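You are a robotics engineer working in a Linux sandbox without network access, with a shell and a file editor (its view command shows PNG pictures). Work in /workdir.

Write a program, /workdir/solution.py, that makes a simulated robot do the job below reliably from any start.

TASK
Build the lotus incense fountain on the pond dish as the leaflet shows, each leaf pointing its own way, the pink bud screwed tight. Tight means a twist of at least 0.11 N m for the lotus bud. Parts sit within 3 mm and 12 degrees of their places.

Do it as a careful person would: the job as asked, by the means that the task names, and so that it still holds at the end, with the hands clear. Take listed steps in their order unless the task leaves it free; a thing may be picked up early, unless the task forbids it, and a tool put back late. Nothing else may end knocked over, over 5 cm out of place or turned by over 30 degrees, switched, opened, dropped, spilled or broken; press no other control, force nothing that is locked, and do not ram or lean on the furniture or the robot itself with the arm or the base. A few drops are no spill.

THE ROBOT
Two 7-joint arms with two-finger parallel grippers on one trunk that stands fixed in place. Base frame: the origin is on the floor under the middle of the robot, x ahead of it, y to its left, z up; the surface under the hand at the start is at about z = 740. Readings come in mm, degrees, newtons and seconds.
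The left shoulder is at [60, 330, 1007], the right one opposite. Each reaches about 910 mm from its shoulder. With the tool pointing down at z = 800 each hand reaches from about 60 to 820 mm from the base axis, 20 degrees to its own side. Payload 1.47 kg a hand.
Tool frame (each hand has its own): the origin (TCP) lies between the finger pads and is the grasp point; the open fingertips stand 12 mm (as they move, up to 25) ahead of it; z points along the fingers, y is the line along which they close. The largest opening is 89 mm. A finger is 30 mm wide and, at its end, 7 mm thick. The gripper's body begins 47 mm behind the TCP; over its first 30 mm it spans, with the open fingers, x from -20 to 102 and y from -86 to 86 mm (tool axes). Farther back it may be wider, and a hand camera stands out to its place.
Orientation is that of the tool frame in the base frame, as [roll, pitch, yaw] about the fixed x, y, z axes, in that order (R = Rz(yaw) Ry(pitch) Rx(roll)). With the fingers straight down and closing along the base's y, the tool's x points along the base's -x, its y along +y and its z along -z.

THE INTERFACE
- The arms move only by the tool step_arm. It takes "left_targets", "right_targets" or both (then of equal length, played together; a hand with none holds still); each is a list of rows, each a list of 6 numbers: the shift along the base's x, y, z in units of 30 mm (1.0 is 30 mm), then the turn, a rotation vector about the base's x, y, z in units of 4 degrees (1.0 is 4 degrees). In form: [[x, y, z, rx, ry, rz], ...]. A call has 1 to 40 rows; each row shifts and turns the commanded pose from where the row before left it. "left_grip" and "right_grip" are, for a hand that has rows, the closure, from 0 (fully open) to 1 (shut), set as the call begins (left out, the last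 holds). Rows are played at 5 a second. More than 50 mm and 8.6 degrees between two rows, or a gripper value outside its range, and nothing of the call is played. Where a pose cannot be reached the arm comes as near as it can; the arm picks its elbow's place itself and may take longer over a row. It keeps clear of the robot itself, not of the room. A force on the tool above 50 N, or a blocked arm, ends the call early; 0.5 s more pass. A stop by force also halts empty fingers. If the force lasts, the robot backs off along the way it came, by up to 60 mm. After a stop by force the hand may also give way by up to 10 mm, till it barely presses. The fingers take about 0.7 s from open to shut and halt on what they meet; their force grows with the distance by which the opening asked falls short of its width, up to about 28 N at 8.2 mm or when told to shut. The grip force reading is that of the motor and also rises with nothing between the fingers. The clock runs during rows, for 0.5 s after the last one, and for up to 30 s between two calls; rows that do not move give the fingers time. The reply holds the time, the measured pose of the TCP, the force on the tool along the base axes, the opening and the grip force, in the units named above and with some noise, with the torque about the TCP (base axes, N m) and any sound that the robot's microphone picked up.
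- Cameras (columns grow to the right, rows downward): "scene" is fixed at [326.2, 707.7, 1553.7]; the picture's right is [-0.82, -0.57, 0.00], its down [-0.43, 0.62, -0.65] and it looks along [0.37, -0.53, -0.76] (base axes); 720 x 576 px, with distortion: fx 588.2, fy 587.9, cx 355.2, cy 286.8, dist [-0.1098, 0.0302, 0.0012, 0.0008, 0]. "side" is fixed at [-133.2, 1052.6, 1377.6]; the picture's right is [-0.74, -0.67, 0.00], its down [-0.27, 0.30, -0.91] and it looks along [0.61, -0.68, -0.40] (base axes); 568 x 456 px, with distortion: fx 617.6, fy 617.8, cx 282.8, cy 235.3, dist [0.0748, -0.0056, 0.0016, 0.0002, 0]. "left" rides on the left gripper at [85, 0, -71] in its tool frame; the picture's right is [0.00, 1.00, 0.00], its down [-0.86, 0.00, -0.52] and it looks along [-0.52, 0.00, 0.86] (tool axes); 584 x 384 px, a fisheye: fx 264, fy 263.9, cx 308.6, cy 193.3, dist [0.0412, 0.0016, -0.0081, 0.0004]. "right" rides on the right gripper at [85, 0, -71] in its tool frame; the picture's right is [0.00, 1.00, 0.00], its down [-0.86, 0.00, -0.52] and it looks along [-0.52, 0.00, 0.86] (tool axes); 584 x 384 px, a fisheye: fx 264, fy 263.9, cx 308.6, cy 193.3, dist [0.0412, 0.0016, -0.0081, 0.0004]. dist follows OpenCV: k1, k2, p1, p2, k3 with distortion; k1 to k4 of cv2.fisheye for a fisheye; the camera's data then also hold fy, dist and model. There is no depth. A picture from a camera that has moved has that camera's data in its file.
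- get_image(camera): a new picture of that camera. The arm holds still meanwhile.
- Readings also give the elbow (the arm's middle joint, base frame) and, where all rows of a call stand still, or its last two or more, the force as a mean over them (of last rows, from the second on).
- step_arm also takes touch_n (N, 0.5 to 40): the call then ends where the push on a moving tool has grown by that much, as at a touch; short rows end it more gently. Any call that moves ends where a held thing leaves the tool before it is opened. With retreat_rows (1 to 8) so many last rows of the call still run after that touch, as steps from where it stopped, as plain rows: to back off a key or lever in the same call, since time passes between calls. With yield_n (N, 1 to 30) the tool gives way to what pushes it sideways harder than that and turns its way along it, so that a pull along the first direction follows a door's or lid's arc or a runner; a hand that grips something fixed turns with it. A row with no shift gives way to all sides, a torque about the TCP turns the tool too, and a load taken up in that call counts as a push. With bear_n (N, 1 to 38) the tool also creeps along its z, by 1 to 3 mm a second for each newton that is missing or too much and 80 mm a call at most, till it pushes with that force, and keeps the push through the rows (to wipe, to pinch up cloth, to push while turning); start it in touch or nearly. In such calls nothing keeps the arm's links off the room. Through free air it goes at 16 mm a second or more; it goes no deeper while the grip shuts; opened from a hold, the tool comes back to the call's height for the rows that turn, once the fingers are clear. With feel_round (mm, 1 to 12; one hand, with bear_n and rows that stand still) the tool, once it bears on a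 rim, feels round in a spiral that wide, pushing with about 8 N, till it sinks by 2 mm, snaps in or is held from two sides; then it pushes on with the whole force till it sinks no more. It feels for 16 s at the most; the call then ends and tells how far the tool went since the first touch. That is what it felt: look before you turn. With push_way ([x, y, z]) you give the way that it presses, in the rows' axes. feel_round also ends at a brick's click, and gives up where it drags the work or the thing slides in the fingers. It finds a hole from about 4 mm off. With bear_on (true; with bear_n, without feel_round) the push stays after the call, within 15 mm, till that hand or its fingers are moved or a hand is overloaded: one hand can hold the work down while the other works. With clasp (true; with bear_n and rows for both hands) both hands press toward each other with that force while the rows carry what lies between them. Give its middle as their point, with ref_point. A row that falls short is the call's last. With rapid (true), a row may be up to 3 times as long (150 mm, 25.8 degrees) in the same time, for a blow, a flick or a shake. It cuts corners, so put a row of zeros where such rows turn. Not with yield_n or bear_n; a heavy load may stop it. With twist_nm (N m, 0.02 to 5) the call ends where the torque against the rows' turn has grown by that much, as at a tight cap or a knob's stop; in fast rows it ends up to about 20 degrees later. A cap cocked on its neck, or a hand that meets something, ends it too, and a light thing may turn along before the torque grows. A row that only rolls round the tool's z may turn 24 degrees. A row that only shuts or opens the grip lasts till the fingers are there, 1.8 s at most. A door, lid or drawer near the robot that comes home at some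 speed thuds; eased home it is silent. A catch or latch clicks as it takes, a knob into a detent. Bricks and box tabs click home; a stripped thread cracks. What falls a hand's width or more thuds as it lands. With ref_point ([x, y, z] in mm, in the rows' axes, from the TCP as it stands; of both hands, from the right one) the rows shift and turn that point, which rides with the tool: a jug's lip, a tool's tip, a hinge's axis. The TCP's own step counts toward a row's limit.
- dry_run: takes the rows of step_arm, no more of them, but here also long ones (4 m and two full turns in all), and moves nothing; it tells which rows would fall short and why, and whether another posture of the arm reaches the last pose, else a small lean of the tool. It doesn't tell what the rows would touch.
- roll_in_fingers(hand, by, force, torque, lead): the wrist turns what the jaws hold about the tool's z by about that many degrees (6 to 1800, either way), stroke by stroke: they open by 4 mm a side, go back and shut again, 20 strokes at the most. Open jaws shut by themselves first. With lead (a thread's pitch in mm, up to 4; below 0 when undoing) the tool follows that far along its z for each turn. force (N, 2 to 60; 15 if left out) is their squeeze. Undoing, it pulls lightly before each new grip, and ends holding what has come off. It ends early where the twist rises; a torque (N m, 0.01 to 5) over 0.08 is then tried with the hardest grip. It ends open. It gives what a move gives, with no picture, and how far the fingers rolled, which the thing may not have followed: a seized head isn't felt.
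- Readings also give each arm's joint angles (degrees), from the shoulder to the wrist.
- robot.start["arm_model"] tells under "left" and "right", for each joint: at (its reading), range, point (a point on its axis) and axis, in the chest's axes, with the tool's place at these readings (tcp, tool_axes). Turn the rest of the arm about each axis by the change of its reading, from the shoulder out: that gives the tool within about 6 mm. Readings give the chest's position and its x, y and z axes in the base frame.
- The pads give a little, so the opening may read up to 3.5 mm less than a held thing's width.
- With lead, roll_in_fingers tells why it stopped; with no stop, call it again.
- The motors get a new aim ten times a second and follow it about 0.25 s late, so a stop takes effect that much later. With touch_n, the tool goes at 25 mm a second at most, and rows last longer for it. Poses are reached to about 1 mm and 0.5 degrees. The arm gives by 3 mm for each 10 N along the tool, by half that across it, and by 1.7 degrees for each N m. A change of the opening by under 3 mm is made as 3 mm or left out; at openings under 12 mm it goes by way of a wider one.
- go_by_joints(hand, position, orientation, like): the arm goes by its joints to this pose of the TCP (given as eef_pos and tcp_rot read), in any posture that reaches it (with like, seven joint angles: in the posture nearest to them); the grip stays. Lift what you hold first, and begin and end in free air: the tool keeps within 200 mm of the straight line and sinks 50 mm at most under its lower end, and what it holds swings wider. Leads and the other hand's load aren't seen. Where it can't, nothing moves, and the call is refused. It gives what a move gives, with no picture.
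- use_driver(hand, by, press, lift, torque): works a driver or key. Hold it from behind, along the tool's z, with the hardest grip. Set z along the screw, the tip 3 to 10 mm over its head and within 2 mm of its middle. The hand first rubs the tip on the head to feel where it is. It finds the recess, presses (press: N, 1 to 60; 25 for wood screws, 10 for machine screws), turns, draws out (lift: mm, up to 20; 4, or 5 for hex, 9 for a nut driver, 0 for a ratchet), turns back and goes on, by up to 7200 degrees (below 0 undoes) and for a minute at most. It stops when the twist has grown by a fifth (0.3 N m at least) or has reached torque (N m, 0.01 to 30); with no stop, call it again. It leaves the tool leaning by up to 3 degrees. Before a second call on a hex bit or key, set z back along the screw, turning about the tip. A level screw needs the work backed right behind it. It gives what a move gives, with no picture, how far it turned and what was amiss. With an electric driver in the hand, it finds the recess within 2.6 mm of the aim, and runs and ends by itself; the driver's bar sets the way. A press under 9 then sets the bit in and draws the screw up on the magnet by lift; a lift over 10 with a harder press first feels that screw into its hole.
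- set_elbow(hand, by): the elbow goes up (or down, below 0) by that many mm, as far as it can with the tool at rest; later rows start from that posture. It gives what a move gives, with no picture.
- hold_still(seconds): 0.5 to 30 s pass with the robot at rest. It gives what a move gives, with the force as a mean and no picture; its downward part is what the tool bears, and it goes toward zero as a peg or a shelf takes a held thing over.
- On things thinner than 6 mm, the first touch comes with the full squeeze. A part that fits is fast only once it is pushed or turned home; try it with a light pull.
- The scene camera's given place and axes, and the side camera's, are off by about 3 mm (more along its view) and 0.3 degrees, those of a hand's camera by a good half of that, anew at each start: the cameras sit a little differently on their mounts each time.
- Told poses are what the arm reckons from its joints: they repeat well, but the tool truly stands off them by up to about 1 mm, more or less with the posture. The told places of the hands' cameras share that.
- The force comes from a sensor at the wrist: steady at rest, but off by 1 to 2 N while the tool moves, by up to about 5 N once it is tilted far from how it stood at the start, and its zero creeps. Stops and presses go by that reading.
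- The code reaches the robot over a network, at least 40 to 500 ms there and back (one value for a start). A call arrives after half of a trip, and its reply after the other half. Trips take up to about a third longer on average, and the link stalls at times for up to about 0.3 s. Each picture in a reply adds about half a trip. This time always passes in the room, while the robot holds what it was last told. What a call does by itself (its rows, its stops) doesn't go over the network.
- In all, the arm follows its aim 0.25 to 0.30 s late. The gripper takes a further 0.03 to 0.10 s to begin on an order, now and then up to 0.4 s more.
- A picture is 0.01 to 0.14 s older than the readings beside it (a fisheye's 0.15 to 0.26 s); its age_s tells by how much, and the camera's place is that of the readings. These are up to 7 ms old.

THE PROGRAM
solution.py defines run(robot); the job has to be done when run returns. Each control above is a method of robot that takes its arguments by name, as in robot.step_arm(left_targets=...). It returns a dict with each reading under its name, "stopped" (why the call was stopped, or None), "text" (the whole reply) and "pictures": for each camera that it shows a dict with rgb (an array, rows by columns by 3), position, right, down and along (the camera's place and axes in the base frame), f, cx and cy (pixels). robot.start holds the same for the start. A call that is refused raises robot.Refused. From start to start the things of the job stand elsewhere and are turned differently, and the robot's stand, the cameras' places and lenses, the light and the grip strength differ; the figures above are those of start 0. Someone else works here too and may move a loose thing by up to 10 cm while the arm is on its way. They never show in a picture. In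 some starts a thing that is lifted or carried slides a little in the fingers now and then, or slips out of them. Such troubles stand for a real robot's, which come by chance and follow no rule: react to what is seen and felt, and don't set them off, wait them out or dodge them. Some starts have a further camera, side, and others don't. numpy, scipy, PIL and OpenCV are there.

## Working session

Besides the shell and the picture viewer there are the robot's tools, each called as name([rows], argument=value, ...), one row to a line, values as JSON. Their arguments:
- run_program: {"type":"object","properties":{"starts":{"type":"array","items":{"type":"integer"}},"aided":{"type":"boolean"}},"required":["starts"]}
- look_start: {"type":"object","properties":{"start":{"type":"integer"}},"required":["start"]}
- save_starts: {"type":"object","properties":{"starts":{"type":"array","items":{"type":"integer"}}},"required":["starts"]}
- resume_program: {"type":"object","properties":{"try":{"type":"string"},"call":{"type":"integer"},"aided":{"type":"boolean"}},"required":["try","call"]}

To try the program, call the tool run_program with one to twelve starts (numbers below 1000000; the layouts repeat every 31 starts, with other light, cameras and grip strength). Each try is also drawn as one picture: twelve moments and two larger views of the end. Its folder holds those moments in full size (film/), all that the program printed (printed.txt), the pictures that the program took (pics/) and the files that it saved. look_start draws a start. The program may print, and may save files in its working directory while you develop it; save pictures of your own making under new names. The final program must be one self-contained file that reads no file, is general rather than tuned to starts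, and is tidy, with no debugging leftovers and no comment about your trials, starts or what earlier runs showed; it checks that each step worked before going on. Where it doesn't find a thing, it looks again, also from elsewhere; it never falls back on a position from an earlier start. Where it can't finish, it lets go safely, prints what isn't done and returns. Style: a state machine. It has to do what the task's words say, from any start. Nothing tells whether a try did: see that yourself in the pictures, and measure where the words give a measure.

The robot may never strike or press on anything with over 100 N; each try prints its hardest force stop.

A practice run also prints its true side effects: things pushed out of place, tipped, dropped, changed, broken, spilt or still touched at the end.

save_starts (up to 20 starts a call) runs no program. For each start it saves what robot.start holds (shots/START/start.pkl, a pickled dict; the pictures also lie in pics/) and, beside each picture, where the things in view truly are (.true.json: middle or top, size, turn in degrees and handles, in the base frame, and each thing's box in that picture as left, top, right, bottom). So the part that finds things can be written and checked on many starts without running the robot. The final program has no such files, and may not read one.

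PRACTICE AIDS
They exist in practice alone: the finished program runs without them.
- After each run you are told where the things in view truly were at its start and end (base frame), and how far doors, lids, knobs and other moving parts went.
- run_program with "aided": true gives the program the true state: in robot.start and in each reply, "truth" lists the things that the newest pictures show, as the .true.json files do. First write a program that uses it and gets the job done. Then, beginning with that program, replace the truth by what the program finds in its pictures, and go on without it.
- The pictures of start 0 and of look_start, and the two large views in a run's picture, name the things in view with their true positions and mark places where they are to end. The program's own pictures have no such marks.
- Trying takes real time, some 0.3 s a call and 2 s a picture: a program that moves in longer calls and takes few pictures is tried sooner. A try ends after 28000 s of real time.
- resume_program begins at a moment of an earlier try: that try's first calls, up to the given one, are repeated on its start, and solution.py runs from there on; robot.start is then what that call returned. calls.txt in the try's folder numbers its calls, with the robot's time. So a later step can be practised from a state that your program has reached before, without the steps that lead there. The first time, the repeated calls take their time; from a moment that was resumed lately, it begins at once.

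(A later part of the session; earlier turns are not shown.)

run_program(starts=[1003,2417,5120,7777,12345,40404,90210,314159], aided=false)

```text
start 1003: the program ran to its end; ended at 933 s after 451 calls; force stops 0; side effects: none; picture: runs/030_start1003/film.png
truly, at the start (base frame, mm): pond frog middle [566.0, -173.0, 762.0], turned 12.0 degrees; red bead middle [699.0, -219.0, 748.0], turned -11.0 degrees; green lotus leaf middle [623.0, 255.0, 753.0], turned 127.0 degrees; black bead middle [487.0, 78.0, 748.0], turned -65.0 degrees; yellow lotus leaf middle [606.0, -356.0, 753.0], turned 49.0 degrees; blue bead middle [688.0, -153.0, 748.0], turned -30.0 degrees; white lotus leaf middle [757.0, 266.0, 753.0], turned 102.0 degrees; lotus bud middle [480.0, 264.0, 754.0], turned 9.0 degrees
truly, at the end (base frame, mm): pond frog middle [663.0, -9.0, 778.0], turned -91.0 degrees; red bead middle [710.0, 21.0, 778.0], turned -40.0 degrees; green lotus leaf middle [711.0, 52.0, 800.0], turned 89.0 degrees; black bead middle [710.0, 21.0, 822.0], turned -140.0 degrees; yellow lotus leaf middle [737.0, 20.0, 844.0], turned -1.0 degrees; blue bead middle [710.0, 21.0, 866.0], turned -3.0 degrees; white lotus leaf middle [709.0, -1.0, 888.0], turned -91.0 degrees; lotus bud middle [710.0, 20.0, 921.0], turned 48.0 degrees
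The frog is in its place.
The red bead is in its place.
The green leaf is in its place.
The black bead is in its place.
The yellow leaf is in its place.
The blue bead is in its place.
The white leaf is in its place.
The bud bears a twist of 0.16 N m.
The bud is in its place.

start 2417: the program ran to its end; ended at 866 s after 423 calls; force stops 0; side effects: none; picture: runs/030_start2417/film.png
truly, at the start (base frame, mm): pond frog middle [584.0, -65.0, 762.0], turned 110.0 degrees; red bead middle [714.0, -59.0, 748.0], turned -42.0 degrees; green lotus leaf middle [461.0, 286.0, 753.0], turned -38.0 degrees; black bead middle [605.0, 298.0, 748.0], turned -137.0 degrees; yellow lotus leaf middle [600.0, -201.0, 753.0], turned -150.0 degrees; blue bead middle [447.0, 151.0, 748.0], turned 94.0 degrees; white lotus leaf middle [706.0, 282.0, 753.0], turned -176.0 degrees; lotus bud middle [616.0, 379.0, 754.0], turned -171.0 degrees; pond dish middle [610.0, 70.0, 828.0], turned -90.0 degrees
truly, at the end (base frame, mm): pond frog middle [563.0, 40.0, 778.0], turned -91.0 degrees; red bead middle [610.0, 71.0, 778.0], turned -1.0 degrees; green lotus leaf middle [610.0, 103.0, 800.0], turned 89.0 degrees; black bead middle [610.0, 70.0, 822.0], turned 174.0 degrees; yellow lotus leaf middle [637.0, 69.0, 844.0], turned -2.0 degrees; blue bead middle [609.0, 70.0, 866.0], turned 63.0 degrees; white lotus leaf middle [609.0, 48.0, 888.0], turned -91.0 degrees; lotus bud middle [610.0, 70.0, 921.0], turned 15.0 degrees; pond dish middle [610.0, 70.0, 828.0], turned -90.0 degrees
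The frog is in its place.
The red bead is in its place.
The green leaf is in its place.
The black bead is in its place.
The yellow leaf is in its place.
The blue bead is in its place.
The white leaf is in its place.
The bud bears a twist of 0.22 N m.
The bud is in its place.

start 5120: the program ran to its end; ended at 1109 s after 569 calls; force stops 0; side effects: none; picture: runs/030_start5120/film.png
truly, at the start (base frame, mm): pond frog middle [715.0, -62.0, 762.0], turned -30.0 degrees; red bead middle [648.0, -267.0, 748.0], turned -107.0 degrees; green lotus leaf middle [493.0, 65.0, 753.0], turned -90.0 degrees; black bead middle [668.0, 200.0, 748.0], turned -25.0 degrees; yellow lotus leaf middle [683.0, -169.0, 753.0], turned 135.0 degrees; blue bead middle [810.0, -302.0, 748.0], turned 91.0 degrees; white lotus leaf middle [719.0, 385.0, 753.0], turned 109.0 degrees; lotus bud middle [503.0, 411.0, 754.0], turned 103.0 degrees; pond dish middle [710.0, 70.0, 828.0], turned -90.0 degrees
truly, at the end (base frame, mm): pond frog middle [664.0, 40.0, 778.0], turned -91.0 degrees; red bead middle [710.0, 70.0, 778.0], turned -135.0 degrees; green lotus leaf middle [711.0, 103.0, 800.0], turned 88.0 degrees; black bead middle [710.0, 70.0, 822.0], turned -27.0 degrees; yellow lotus leaf middle [737.0, 69.0, 844.0], turned -2.0 degrees; blue bead middle [709.0, 70.0, 866.0], turned 126.0 degrees; white lotus leaf middle [709.0, 48.0, 888.0], turned -92.0 degrees; lotus bud middle [710.0, 70.0, 921.0], turned 49.0 degrees
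MOUNT: the frog does not go down
The frog is in its place.
The red bead is in its place.
The green leaf is in its place.
The black bead is in its place.
The yellow leaf is in its place.
The blue bead is in its place.
GRASP: the white leaf has moved
The white leaf is in its place.
The bud bears a twist of 0.17 N m.
The bud is in its place.

start 7777: the program ran to its end; ended at 1032 s after 472 calls; force stops 0; side effects: none; picture: runs/030_start7777/film.png
truly, at the start (base frame, mm): pond frog middle [731.0, -124.0, 762.0], turned 140.0 degrees; red bead middle [628.0, -55.0, 748.0], turned -174.0 degrees; green lotus leaf middle [555.0, 292.0, 753.0], turned 24.0 degrees; black bead middle [492.0, 101.0, 748.0], turned 180.0 degrees; yellow lotus leaf middle [737.0, -280.0, 753.0], turned 173.0 degrees; blue bead middle [787.0, 217.0, 748.0], turned -50.0 degrees; white lotus leaf middle [751.0, 335.0, 753.0], turned -131.0 degrees; lotus bud middle [696.0, 444.0, 754.0], turned 77.0 degrees; pond dish middle [710.0, 70.0, 828.0], turned -90.0 degrees
truly, at the end (base frame, mm): pond frog middle [664.0, 40.0, 778.0], turned -91.0 degrees; red bead middle [711.0, 70.0, 778.0], turned -155.0 degrees; green lotus leaf middle [711.0, 103.0, 800.0], turned 88.0 degrees; black bead middle [710.0, 71.0, 822.0], turned 125.0 degrees; yellow lotus leaf middle [737.0, 69.0, 844.0], turned -3.0 degrees; blue bead middle [710.0, 70.0, 866.0], turned -74.0 degrees; white lotus leaf middle [709.0, 48.0, 888.0], turned -92.0 degrees; lotus bud middle [710.0, 70.0, 921.0], turned 43.0 degrees
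The frog is in its place.
The red bead is in its place.
The green leaf is in its place.
The black bead is in its place.
The yellow leaf is in its place.
The blue bead is in its place.
The white leaf is in its place.
The bud bears a twist of 0.20 N m.
The bud is in its place.

start 12345: the program ran to its end; ended at 856 s after 426 calls; force stops 0; side effects: none; picture: runs/030_start12345/film.png
truly, at the start (base frame, mm): pond frog middle [592.0, -148.0, 762.0], turned -127.0 degrees; red bead middle [495.0, -141.0, 748.0], turned -144.0 degrees; green lotus leaf middle [487.0, 266.0, 753.0], turned -128.0 degrees; black bead middle [603.0, 338.0, 748.0], turned 107.0 degrees; yellow lotus leaf middle [585.0, -281.0, 753.0], turned -109.0 degrees; blue bead middle [365.0, -183.0, 748.0], turned -47.0 degrees; white lotus leaf middle [617.0, 224.0, 753.0], turned 103.0 degrees; lotus bud middle [699.0, 243.0, 754.0], turned 144.0 degrees; pond dish middle [610.0, 20.0, 828.0], turned -90.0 degrees
truly, at the end (base frame, mm): pond frog middle [564.0, -10.0, 778.0], turned -91.0 degrees; red bead middle [610.0, 20.0, 778.0], turned 168.0 degrees; green lotus leaf middle [611.0, 53.0, 800.0], turned 89.0 degrees; black bead middle [610.0, 20.0, 822.0], turned 123.0 degrees; yellow lotus leaf middle [637.0, 19.0, 844.0], turned -2.0 degrees; blue bead middle [609.0, 21.0, 866.0], turned -86.0 degrees; white lotus leaf middle [609.0, -2.0, 888.0], turned -92.0 degrees; lotus bud middle [610.0, 20.0, 921.0], turned 27.0 degrees
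The frog is in its place.
The red bead is in its place.
The green leaf is in its place.
The black bead is in its place.
The yellow leaf is in its place.
The blue bead is in its place.
The white leaf is in its place.
The bud bears a twist of 0.19 N m.
The bud is in its place.

start 40404: the program ran to its end; ended at 1012 s after 490 calls; force stops 0; side effects: none; picture: runs/030_start40404/film.png
truly, at the start (base frame, mm): pond frog middle [566.0, -173.0, 762.0], turned 12.0 degrees; red bead middle [699.0, -219.0, 748.0], turned -11.0 degrees; green lotus leaf middle [623.0, 255.0, 753.0], turned 127.0 degrees; black bead middle [487.0, 78.0, 748.0], turned -65.0 degrees; yellow lotus leaf middle [606.0, -356.0, 753.0], turned 49.0 degrees; blue bead middle [688.0, -153.0, 748.0], turned -30.0 degrees; white lotus leaf middle [757.0, 266.0, 753.0], turned 102.0 degrees; lotus bud middle [480.0, 264.0, 754.0], turned 9.0 degrees
truly, at the end (base frame, mm): pond frog middle [664.0, -9.0, 778.0], turned -90.0 degrees; red bead middle [711.0, 21.0, 778.0], turned -60.0 degrees; green lotus leaf middle [711.0, 53.0, 800.0], turned 89.0 degrees; black bead middle [710.0, 21.0, 822.0], turned -141.0 degrees; yellow lotus leaf middle [737.0, 20.0, 844.0], turned -2.0 degrees; blue bead middle [710.0, 20.0, 866.0], turned -3.0 degrees; white lotus leaf middle [709.0, -2.0, 888.0], turned -91.0 degrees; lotus bud middle [710.0, 20.0, 921.0], turned 44.0 degrees
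The frog is in its place.
The red bead is in its place.
The green leaf is in its place.
The black bead is in its place.
The yellow leaf is in its place.
The blue bead is in its place.
The white leaf is in its place.
The bud bears a twist of 0.19 N m.
The bud is in its place.

start 90210: the program ran to its end; ended at 937 s after 445 calls; force stops 0; side effects: none; picture: runs/030_start90210/film.png
truly, at the start (base frame, mm): pond frog middle [656.0, -139.0, 762.0], turned -107.0 degrees; red bead middle [570.0, -193.0, 748.0], turned 84.0 degrees; green lotus leaf middle [625.0, 250.0, 753.0], turned -91.0 degrees; black bead middle [560.0, 371.0, 748.0], turned -82.0 degrees; yellow lotus leaf middle [498.0, -87.0, 753.0], turned 162.0 degrees; blue bead middle [530.0, 40.0, 748.0], turned -171.0 degrees; white lotus leaf middle [793.0, 433.0, 753.0], turned -120.0 degrees; lotus bud middle [530.0, 448.0, 754.0], turned 1.0 degrees; pond dish middle [660.0, 70.0, 828.0], turned -90.0 degrees
truly, at the end (base frame, mm): pond frog middle [614.0, 41.0, 778.0], turned -91.0 degrees; red bead middle [660.0, 71.0, 778.0], turned 73.0 degrees; green lotus leaf middle [660.0, 104.0, 800.0], turned 89.0 degrees; black bead middle [660.0, 71.0, 822.0], turned -135.0 degrees; yellow lotus leaf middle [687.0, 70.0, 844.0], turned -1.0 degrees; blue bead middle [660.0, 70.0, 866.0], turned -122.0 degrees; white lotus leaf middle [659.0, 49.0, 888.0], turned -91.0 degrees; lotus bud middle [660.0, 71.0, 921.0], turned 43.0 degrees
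The frog is in its place.
The red bead is in its place.
The green leaf is in its place.
The black bead is in its place.
The yellow leaf is in its place.
The blue bead is in its place.
The white leaf is in its place.
The bud bears a twist of 0.18 N m.
The bud is in its place.

start 314159: the program ran to its end; ended at 955 s after 454 calls; force stops 0; side effects: none; picture: runs/030_start314159/film.png
truly, at the start (base frame, mm): pond frog middle [715.0, -62.0, 762.0], turned -30.0 degrees; red bead middle [648.0, -267.0, 748.0], turned -107.0 degrees; green lotus leaf middle [493.0, 65.0, 753.0], turned -90.0 degrees; black bead middle [668.0, 200.0, 748.0], turned -25.0 degrees; yellow lotus leaf middle [683.0, -169.0, 753.0], turned 135.0 degrees; blue bead middle [810.0, -302.0, 748.0], turned 91.0 degrees; white lotus leaf middle [719.0, 385.0, 753.0], turned 109.0 degrees; lotus bud middle [503.0, 411.0, 754.0], turned 103.0 degrees; pond dish middle [710.0, 70.0, 828.0], turned -90.0 degrees
truly, at the end (base frame, mm): pond frog middle [663.0, 41.0, 778.0], turned -92.0 degrees; red bead middle [709.0, 71.0, 778.0], turned -118.0 degrees; green lotus leaf middle [710.0, 103.0, 800.0], turned 89.0 degrees; black bead middle [711.0, 71.0, 822.0], turned -30.0 degrees; yellow lotus leaf middle [737.0, 70.0, 844.0], turned -1.0 degrees; blue bead middle [709.0, 71.0, 866.0], turned 128.0 degrees; white lotus leaf middle [709.0, 49.0, 888.0], turned -91.0 degrees; lotus bud middle [710.0, 71.0, 921.0], turned 50.0 degrees
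GRASP: the frog has moved
The frog is in its place.
The red bead is in its place.
The green leaf is in its place.
The black bead is in its place.
The yellow leaf is in its place.
The blue bead is in its place.
The white leaf is in its place.
The bud bears a twist of 0.18 N m.
The bud is in its place.
```

```bash
cd /workdir && md5sum solution.py && ls runs/030_start5120 && sed -n 40,135p runs/030_start5120/calls.txt | awk '{printf "%s:%s ", $1, substr($4,1,4)}'; echo; ls runs/030_start5120/pics | sed -n 1,80p | tr '\n' ' '
```

```text
6d8e2f39c883cc4e111a9e4d8c28248c  solution.py
calls.txt
film
film.png
pics
printed.txt
solution.py
40:get_ 41:go_b 42:get_ 43:step 44:go_b 45:get_ 46:step 47:get_ 48:step 49:step 50:step 51:go_b 52:get_ 53:step 54:step 55:step 56:step 57:step 58:step 59:step 60:step 61:step 62:step 63:step 64:step 65:step 66:step 67:step 68:step 69:step 70:step 71:step 72:step 73:step 74:step 75:step 76:step 77:step 78:step 79:step 80:step 81:step 82:step 83:step 84:step 85:step 86:step 87:step 88:step 89:step 90:step 91:step 92:step 93:step 94:step 95:step 96:step 97:step 98:step 99:step 100:step 101:step 102:step 103:step 104:step 105:step 106:step 107:step 108:step 109:step 110:step 111:go_b 112:step 113:step 114:step 115:step 116:step 117:go_b 118:get_ 119:get_ 120:get_ 121:get_ 122:go_b 123:go_b 124:get_ 125:go_b 126:go_b 127:go_b 128:get_ 129:go_b 130:go_b 131:get_ 132:go_b 133:go_b 134:get_ 135:go_b 
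000_left.json 000_left.png 000_right.json 000_right.png 000_scene.json 000_scene.png 000_side.json 000_side.png 008_left.json 008_left.png 009_right.json 009_right.png 010_left.json 010_left.png 011_right.json 011_right.png 012_scene.json 012_scene.png 013_side.json 013_side.png 017_left.json 017_left.png 022_left.json 022_left.png 027_left.json 027_left.png 031_left.json 031_left.png 035_left.json 035_left.png 040_right.json 040_right.png 044_right.json 044_right.png 048_right.json 048_right.png 051_left.json 051_left.png 052_right.json 052_right.png 053_scene.json 053_scene.png 054_side.json 054_side.png 057_right.json 057_right.png 061_right.json 061_right.png 063_right.json 063_right.png 069_right.json 069_right.png 144_left.json 144_left.png 145_right.json 145_right.png 146_scene.json 146_scene.png 147_side.json 147_side.png 151_left.json 151_left.png 155_left.json 155_left.png 159_left.json 159_left.png 162_left.json 162_left.png 165_left.json 165_left.png 169_right.json 169_right.png 173_right.json 173_right.png 177_right.json 177_right.png 179_left.json 179_left.png 180_right.json 180_right.png 
```

View /workdir/runs/030_start5120/film.png

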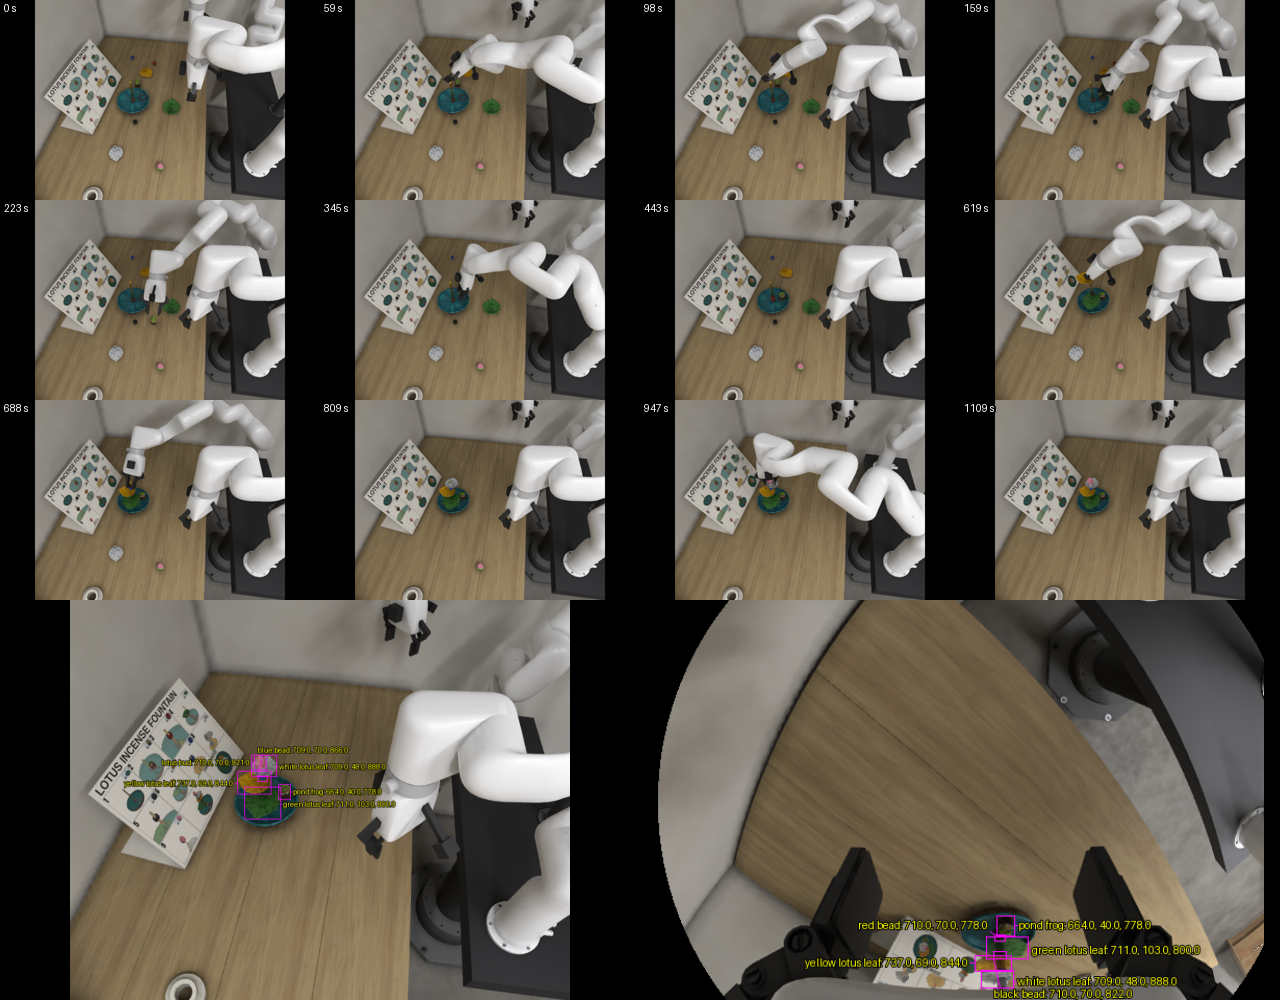

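run_program(starts=[319,630,942,1253,1564,1875,2186,2497], aided=false)

```text
start 319: the program ran to its end; ended at 895 s after 440 calls; force stops 0; side effects: none; picture: runs/031_start319/film.png
truly, at the start (base frame, mm): pond frog middle [469.0, -38.0, 762.0], turned -110.0 degrees; red bead middle [743.0, -38.0, 748.0], turned -108.0 degrees; green lotus leaf middle [363.0, 194.0, 753.0], turned -70.0 degrees; black bead middle [742.0, 115.0, 748.0], turned -151.0 degrees; yellow lotus leaf middle [468.0, -141.0, 753.0], turned 123.0 degrees; blue bead middle [635.0, -104.0, 748.0], turned -15.0 degrees; white lotus leaf middle [701.0, 255.0, 753.0], turned 76.0 degrees; lotus bud middle [510.0, 239.0, 754.0], turned -43.0 degrees; pond dish middle [610.0, 70.0, 828.0], turned -90.0 degrees
truly, at the end (base frame, mm): pond frog middle [564.0, 41.0, 778.0], turned -91.0 degrees; red bead middle [609.0, 70.0, 778.0], turned -87.0 degrees; green lotus leaf middle [611.0, 103.0, 800.0], turned 89.0 degrees; black bead middle [611.0, 70.0, 822.0], turned -121.0 degrees; yellow lotus leaf middle [637.0, 70.0, 844.0], turned -1.0 degrees; blue bead middle [610.0, 70.0, 866.0], turned -10.0 degrees; white lotus leaf middle [609.0, 48.0, 888.0], turned -92.0 degrees; lotus bud middle [610.0, 70.0, 921.0], turned 33.0 degrees; pond dish middle [610.0, 70.0, 828.0], turned -90.0 degrees
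The frog is in its place.
The red bead is in its place.
The green leaf is in its place.
The black bead is in its place.
The yellow leaf is in its place.
The blue bead is in its place.
The white leaf is in its place.
The bud bears a twist of 0.19 N m.
The bud is in its place.

start 630: the program ran to its end; ended at 941 s after 455 calls; force stops 0; side effects: none; picture: runs/031_start630/film.png
truly, at the start (base frame, mm): pond frog middle [763.0, -64.0, 762.0], turned -25.0 degrees; red bead middle [556.0, 76.0, 748.0], turned 124.0 degrees; green lotus leaf middle [527.0, 188.0, 753.0], turned 158.0 degrees; black bead middle [746.0, 323.0, 748.0], turned 64.0 degrees; yellow lotus leaf middle [705.0, -192.0, 753.0], turned -144.0 degrees; blue bead middle [645.0, -96.0, 748.0], turned -161.0 degrees; white lotus leaf middle [552.0, 337.0, 753.0], turned -40.0 degrees; lotus bud middle [651.0, 260.0, 754.0], turned 50.0 degrees; pond dish middle [710.0, 70.0, 828.0], turned -90.0 degrees
truly, at the end (base frame, mm): pond frog middle [664.0, 40.0, 778.0], turned -90.0 degrees; red bead middle [709.0, 70.0, 778.0], turned 72.0 degrees; green lotus leaf middle [711.0, 103.0, 800.0], turned 89.0 degrees; black bead middle [710.0, 70.0, 822.0], turned 52.0 degrees; yellow lotus leaf middle [737.0, 69.0, 844.0], turned -2.0 degrees; blue bead middle [709.0, 70.0, 866.0], turned -177.0 degrees; white lotus leaf middle [709.0, 48.0, 888.0], turned -92.0 degrees; lotus bud middle [710.0, 70.0, 921.0], turned 51.0 degrees
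The frog is in its place.
The red bead is in its place.
GRASP: the green leaf has moved
The green leaf is in its place.
The black bead is in its place.
The yellow leaf is in its place.
The blue bead is in its place.
The white leaf is in its place.
The bud bears a twist of 0.19 N m.
The bud is in its place.

start 942: the program ran to its end; ended at 1000 s after 435 calls; force stops 0; side effects: none; picture: runs/031_start942/film.png
truly, at the start (base frame, mm): pond frog middle [415.0, -149.0, 762.0], turned 9.0 degrees; red bead middle [676.0, -166.0, 748.0], turned -85.0 degrees; green lotus leaf middle [434.0, 243.0, 753.0], turned -173.0 degrees; black bead middle [514.0, 79.0, 748.0], turned -124.0 degrees; yellow lotus leaf middle [424.0, -322.0, 753.0], turned 53.0 degrees; blue bead middle [500.0, -114.0, 748.0], turned 5.0 degrees; white lotus leaf middle [703.0, 278.0, 753.0], turned -31.0 degrees; lotus bud middle [583.0, 222.0, 754.0], turned -60.0 degrees; pond dish middle [660.0, -30.0, 828.0], turned -90.0 degrees
truly, at the end (base frame, mm): pond frog middle [615.0, -60.0, 778.0], turned -91.0 degrees; red bead middle [660.0, -31.0, 778.0], turned -128.0 degrees; green lotus leaf middle [661.0, 3.0, 800.0], turned 88.0 degrees; black bead middle [660.0, -29.0, 822.0], turned -76.0 degrees; yellow lotus leaf middle [687.0, -31.0, 844.0], turned -3.0 degrees; blue bead middle [660.0, -31.0, 866.0], turned -22.0 degrees; white lotus leaf middle [659.0, -52.0, 888.0], turned -92.0 degrees; lotus bud middle [660.0, -30.0, 921.0], turned 33.0 degrees
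The frog is in its place.
The red bead is in its place.
The green leaf is in its place.
The black bead is in its place.
The yellow leaf is in its place.
The blue bead is in its place.
The white leaf is in its place.
The bud bears a twist of 0.19 N m.
The bud is in its place.

start 1253: the program ran to its end; ended at 1079 s after 485 calls; force stops 0; side effects: none; picture: runs/031_start1253/film.png
truly, at the start (base frame, mm): pond frog middle [446.0, 69.0, 762.0], turned 10.0 degrees; red bead middle [724.0, -113.0, 748.0], turned -102.0 degrees; green lotus leaf middle [641.0, 338.0, 753.0], turned 93.0 degrees; black bead middle [578.0, 425.0, 748.0], turned 160.0 degrees; yellow lotus leaf middle [693.0, -231.0, 753.0], turned 122.0 degrees; blue bead middle [502.0, 101.0, 748.0], turned -163.0 degrees; white lotus leaf middle [771.0, 400.0, 753.0], turned 16.0 degrees; lotus bud middle [895.0, 417.0, 754.0], turned 111.0 degrees; pond dish middle [710.0, 120.0, 828.0], turned -90.0 degrees; mould collar middle [760.0, 640.0, 754.0], turned -90.0 degrees
truly, at the end (base frame, mm): pond frog middle [663.0, 92.0, 778.0], turned -91.0 degrees; red bead middle [709.0, 121.0, 778.0], turned -48.0 degrees; green lotus leaf middle [710.0, 153.0, 800.0], turned 89.0 degrees; black bead middle [710.0, 120.0, 822.0], turned 104.0 degrees; yellow lotus leaf middle [736.0, 120.0, 844.0], turned -2.0 degrees; blue bead middle [709.0, 121.0, 866.0], turned 156.0 degrees; white lotus leaf middle [708.0, 98.0, 888.0], turned -91.0 degrees; lotus bud middle [709.0, 121.0, 921.0], turned 147.0 degrees
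The frog is in its place.
The red bead is in its place.
The green leaf is in its place.
GRASP: the black bead has moved
The black bead is in its place.
The yellow leaf is in its place.
The blue bead is in its place.
The white leaf is in its place.
The bud bears a twist of 0.19 N m.
The bud is in its place.

start 1564: the program ran to its end; ended at 873 s after 439 calls; force stops 0; side effects: none; picture: runs/031_start1564/film.png
truly, at the start (base frame, mm): pond frog middle [534.0, 18.0, 762.0], turned -18.0 degrees; red bead middle [714.0, -40.0, 748.0], turned -77.0 degrees; green lotus leaf middle [737.0, 285.0, 753.0], turned 0.0 degrees; black bead middle [732.0, 389.0, 748.0], turned 78.0 degrees; yellow lotus leaf middle [608.0, -72.0, 753.0], turned 81.0 degrees; blue bead middle [803.0, -13.0, 748.0], turned 22.0 degrees; white lotus leaf middle [680.0, 482.0, 753.0], turned 28.0 degrees; lotus bud middle [596.0, 293.0, 754.0], turned -67.0 degrees; pond dish middle [710.0, 120.0, 828.0], turned -90.0 degrees
truly, at the end (base frame, mm): pond frog middle [664.0, 91.0, 778.0], turned -90.0 degrees; red bead middle [710.0, 120.0, 778.0], turned -97.0 degrees; green lotus leaf middle [711.0, 153.0, 800.0], turned 89.0 degrees; black bead middle [710.0, 120.0, 822.0], turned 49.0 degrees; yellow lotus leaf middle [737.0, 120.0, 844.0], turned -1.0 degrees; blue bead middle [709.0, 120.0, 866.0], turned 34.0 degrees; white lotus leaf middle [709.0, 98.0, 888.0], turned -91.0 degrees; lotus bud middle [710.0, 120.0, 921.0], turned -160.0 degrees
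The frog is in its place.
The red bead is in its place.
The green leaf is in its place.
The black bead is in its place.
The yellow leaf is in its place.
The blue bead is in its place.
The white leaf is in its place.
The bud bears a twist of 0.17 N m.
The bud is in its place.

start 1875: the program ran to its end; ended at 958 s after 471 calls; force stops 0; side effects: none; picture: runs/031_start1875/film.png
truly, at the start (base frame, mm): pond frog middle [729.0, -256.0, 762.0], turned 90.0 degrees; red bead middle [598.0, -237.0, 748.0], turned -162.0 degrees; green lotus leaf middle [439.0, 86.0, 753.0], turned -85.0 degrees; black bead middle [663.0, 326.0, 748.0], turned -13.0 degrees; yellow lotus leaf middle [451.0, -307.0, 753.0], turned -5.0 degrees; blue bead middle [559.0, -173.0, 748.0], turned 150.0 degrees; white lotus leaf middle [428.0, 362.0, 753.0], turned -60.0 degrees; lotus bud middle [735.0, 33.0, 754.0], turned 99.0 degrees; pond dish middle [610.0, -30.0, 828.0], turned -90.0 degrees
truly, at the end (base frame, mm): pond frog middle [564.0, -61.0, 778.0], turned -90.0 degrees; red bead middle [610.0, -29.0, 778.0], turned -146.0 degrees; green lotus leaf middle [610.0, 3.0, 800.0], turned 89.0 degrees; black bead middle [610.0, -29.0, 822.0], turned -88.0 degrees; yellow lotus leaf middle [637.0, -31.0, 844.0], turned -2.0 degrees; blue bead middle [610.0, -30.0, 866.0], turned 147.0 degrees; white lotus leaf middle [609.0, -52.0, 888.0], turned -91.0 degrees; lotus bud middle [610.0, -30.0, 921.0], turned 44.0 degrees; mould collar middle [660.0, 490.0, 754.0], turned -90.0 degrees; blue hoop middle [545.0, 595.0, 746.0], turned -90.0 degrees
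GRASP: the frog has moved
The frog is in its place.
The red bead is in its place.
The green leaf is in its place.
The black bead is in its place.
The yellow leaf is in its place.
The blue bead is in its place.
The white leaf is in its place.
The bud bears a twist of 0.16 N m.
The bud is in its place.

start 2186: the program ran to its end; ended at 938 s after 449 calls; force stops 0; side effects: none; picture: runs/031_start2186/film.png
truly, at the start (base frame, mm): pond frog middle [648.0, -295.0, 762.0], turned 178.0 degrees; red bead middle [677.0, -220.0, 748.0], turned -163.0 degrees; green lotus leaf middle [628.0, 299.0, 753.0], turned -161.0 degrees; black bead middle [522.0, -120.0, 748.0], turned 37.0 degrees; yellow lotus leaf middle [627.0, -413.0, 753.0], turned -175.0 degrees; blue bead middle [795.0, -376.0, 748.0], turned 133.0 degrees; white lotus leaf middle [689.0, 89.0, 753.0], turned 8.0 degrees; lotus bud middle [462.0, 15.0, 754.0], turned -120.0 degrees; pond dish middle [660.0, -80.0, 828.0], turned -90.0 degrees
truly, at the end (base frame, mm): pond frog middle [613.0, -110.0, 778.0], turned -91.0 degrees; green lotus leaf middle [661.0, -47.0, 800.0], turned 89.0 degrees; black bead middle [660.0, -79.0, 822.0], turned 61.0 degrees; yellow lotus leaf middle [687.0, -81.0, 844.0], turned -2.0 degrees; blue bead middle [660.0, -80.0, 866.0], turned 169.0 degrees; white lotus leaf middle [659.0, -102.0, 888.0], turned -91.0 degrees; lotus bud middle [660.0, -80.0, 921.0], turned 35.0 degrees; blue hoop middle [595.0, 545.0, 746.0], turned -90.0 degrees
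The frog is in its place.
The red bead is in its place.
The green leaf is in its place.
The black bead is in its place.
The yellow leaf is in its place.
The blue bead is in its place.
GRASP: the white leaf has moved
The white leaf is in its place.
The bud bears a twist of 0.21 N m.
The bud is in its place.

start 2497: the program ran to its end; ended at 992 s after 477 calls; force stops 0; side effects: none; picture: runs/031_start2497/film.png
truly, at the start (base frame, mm): pond frog middle [705.0, -255.0, 762.0], turned 158.0 degrees; red bead middle [468.0, -147.0, 748.0], turned 158.0 degrees; green lotus leaf middle [476.0, 46.0, 753.0], turned 13.0 degrees; black bead middle [635.0, 283.0, 748.0], turned -55.0 degrees; yellow lotus leaf middle [729.0, -371.0, 753.0], turned 80.0 degrees; blue bead middle [533.0, -55.0, 748.0], turned -64.0 degrees; white lotus leaf middle [745.0, 142.0, 753.0], turned -22.0 degrees; lotus bud middle [547.0, 149.0, 754.0], turned 121.0 degrees; pond dish middle [660.0, -80.0, 828.0], turned -90.0 degrees
truly, at the end (base frame, mm): pond frog middle [613.0, -110.0, 778.0], turned -91.0 degrees; green lotus leaf middle [660.0, -47.0, 800.0], turned 89.0 degrees; black bead middle [660.0, -80.0, 822.0], turned -144.0 degrees; yellow lotus leaf middle [687.0, -80.0, 844.0], turned -1.0 degrees; blue bead middle [659.0, -79.0, 866.0], turned -114.0 degrees; white lotus leaf middle [659.0, -102.0, 888.0], turned -91.0 degrees; lotus bud middle [660.0, -80.0, 921.0], turned 82.0 degrees; blue hoop middle [595.0, 545.0, 746.0], turned -90.0 degrees
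The frog is in its place.
The red bead is in its place.
GRASP: the green leaf has moved
The green leaf is in its place.
The black bead is in its place.
The yellow leaf is in its place.
The blue bead is in its place.
The white leaf is in its place.
The bud bears a twist of 0.19 N m.
The bud is in its place.
```

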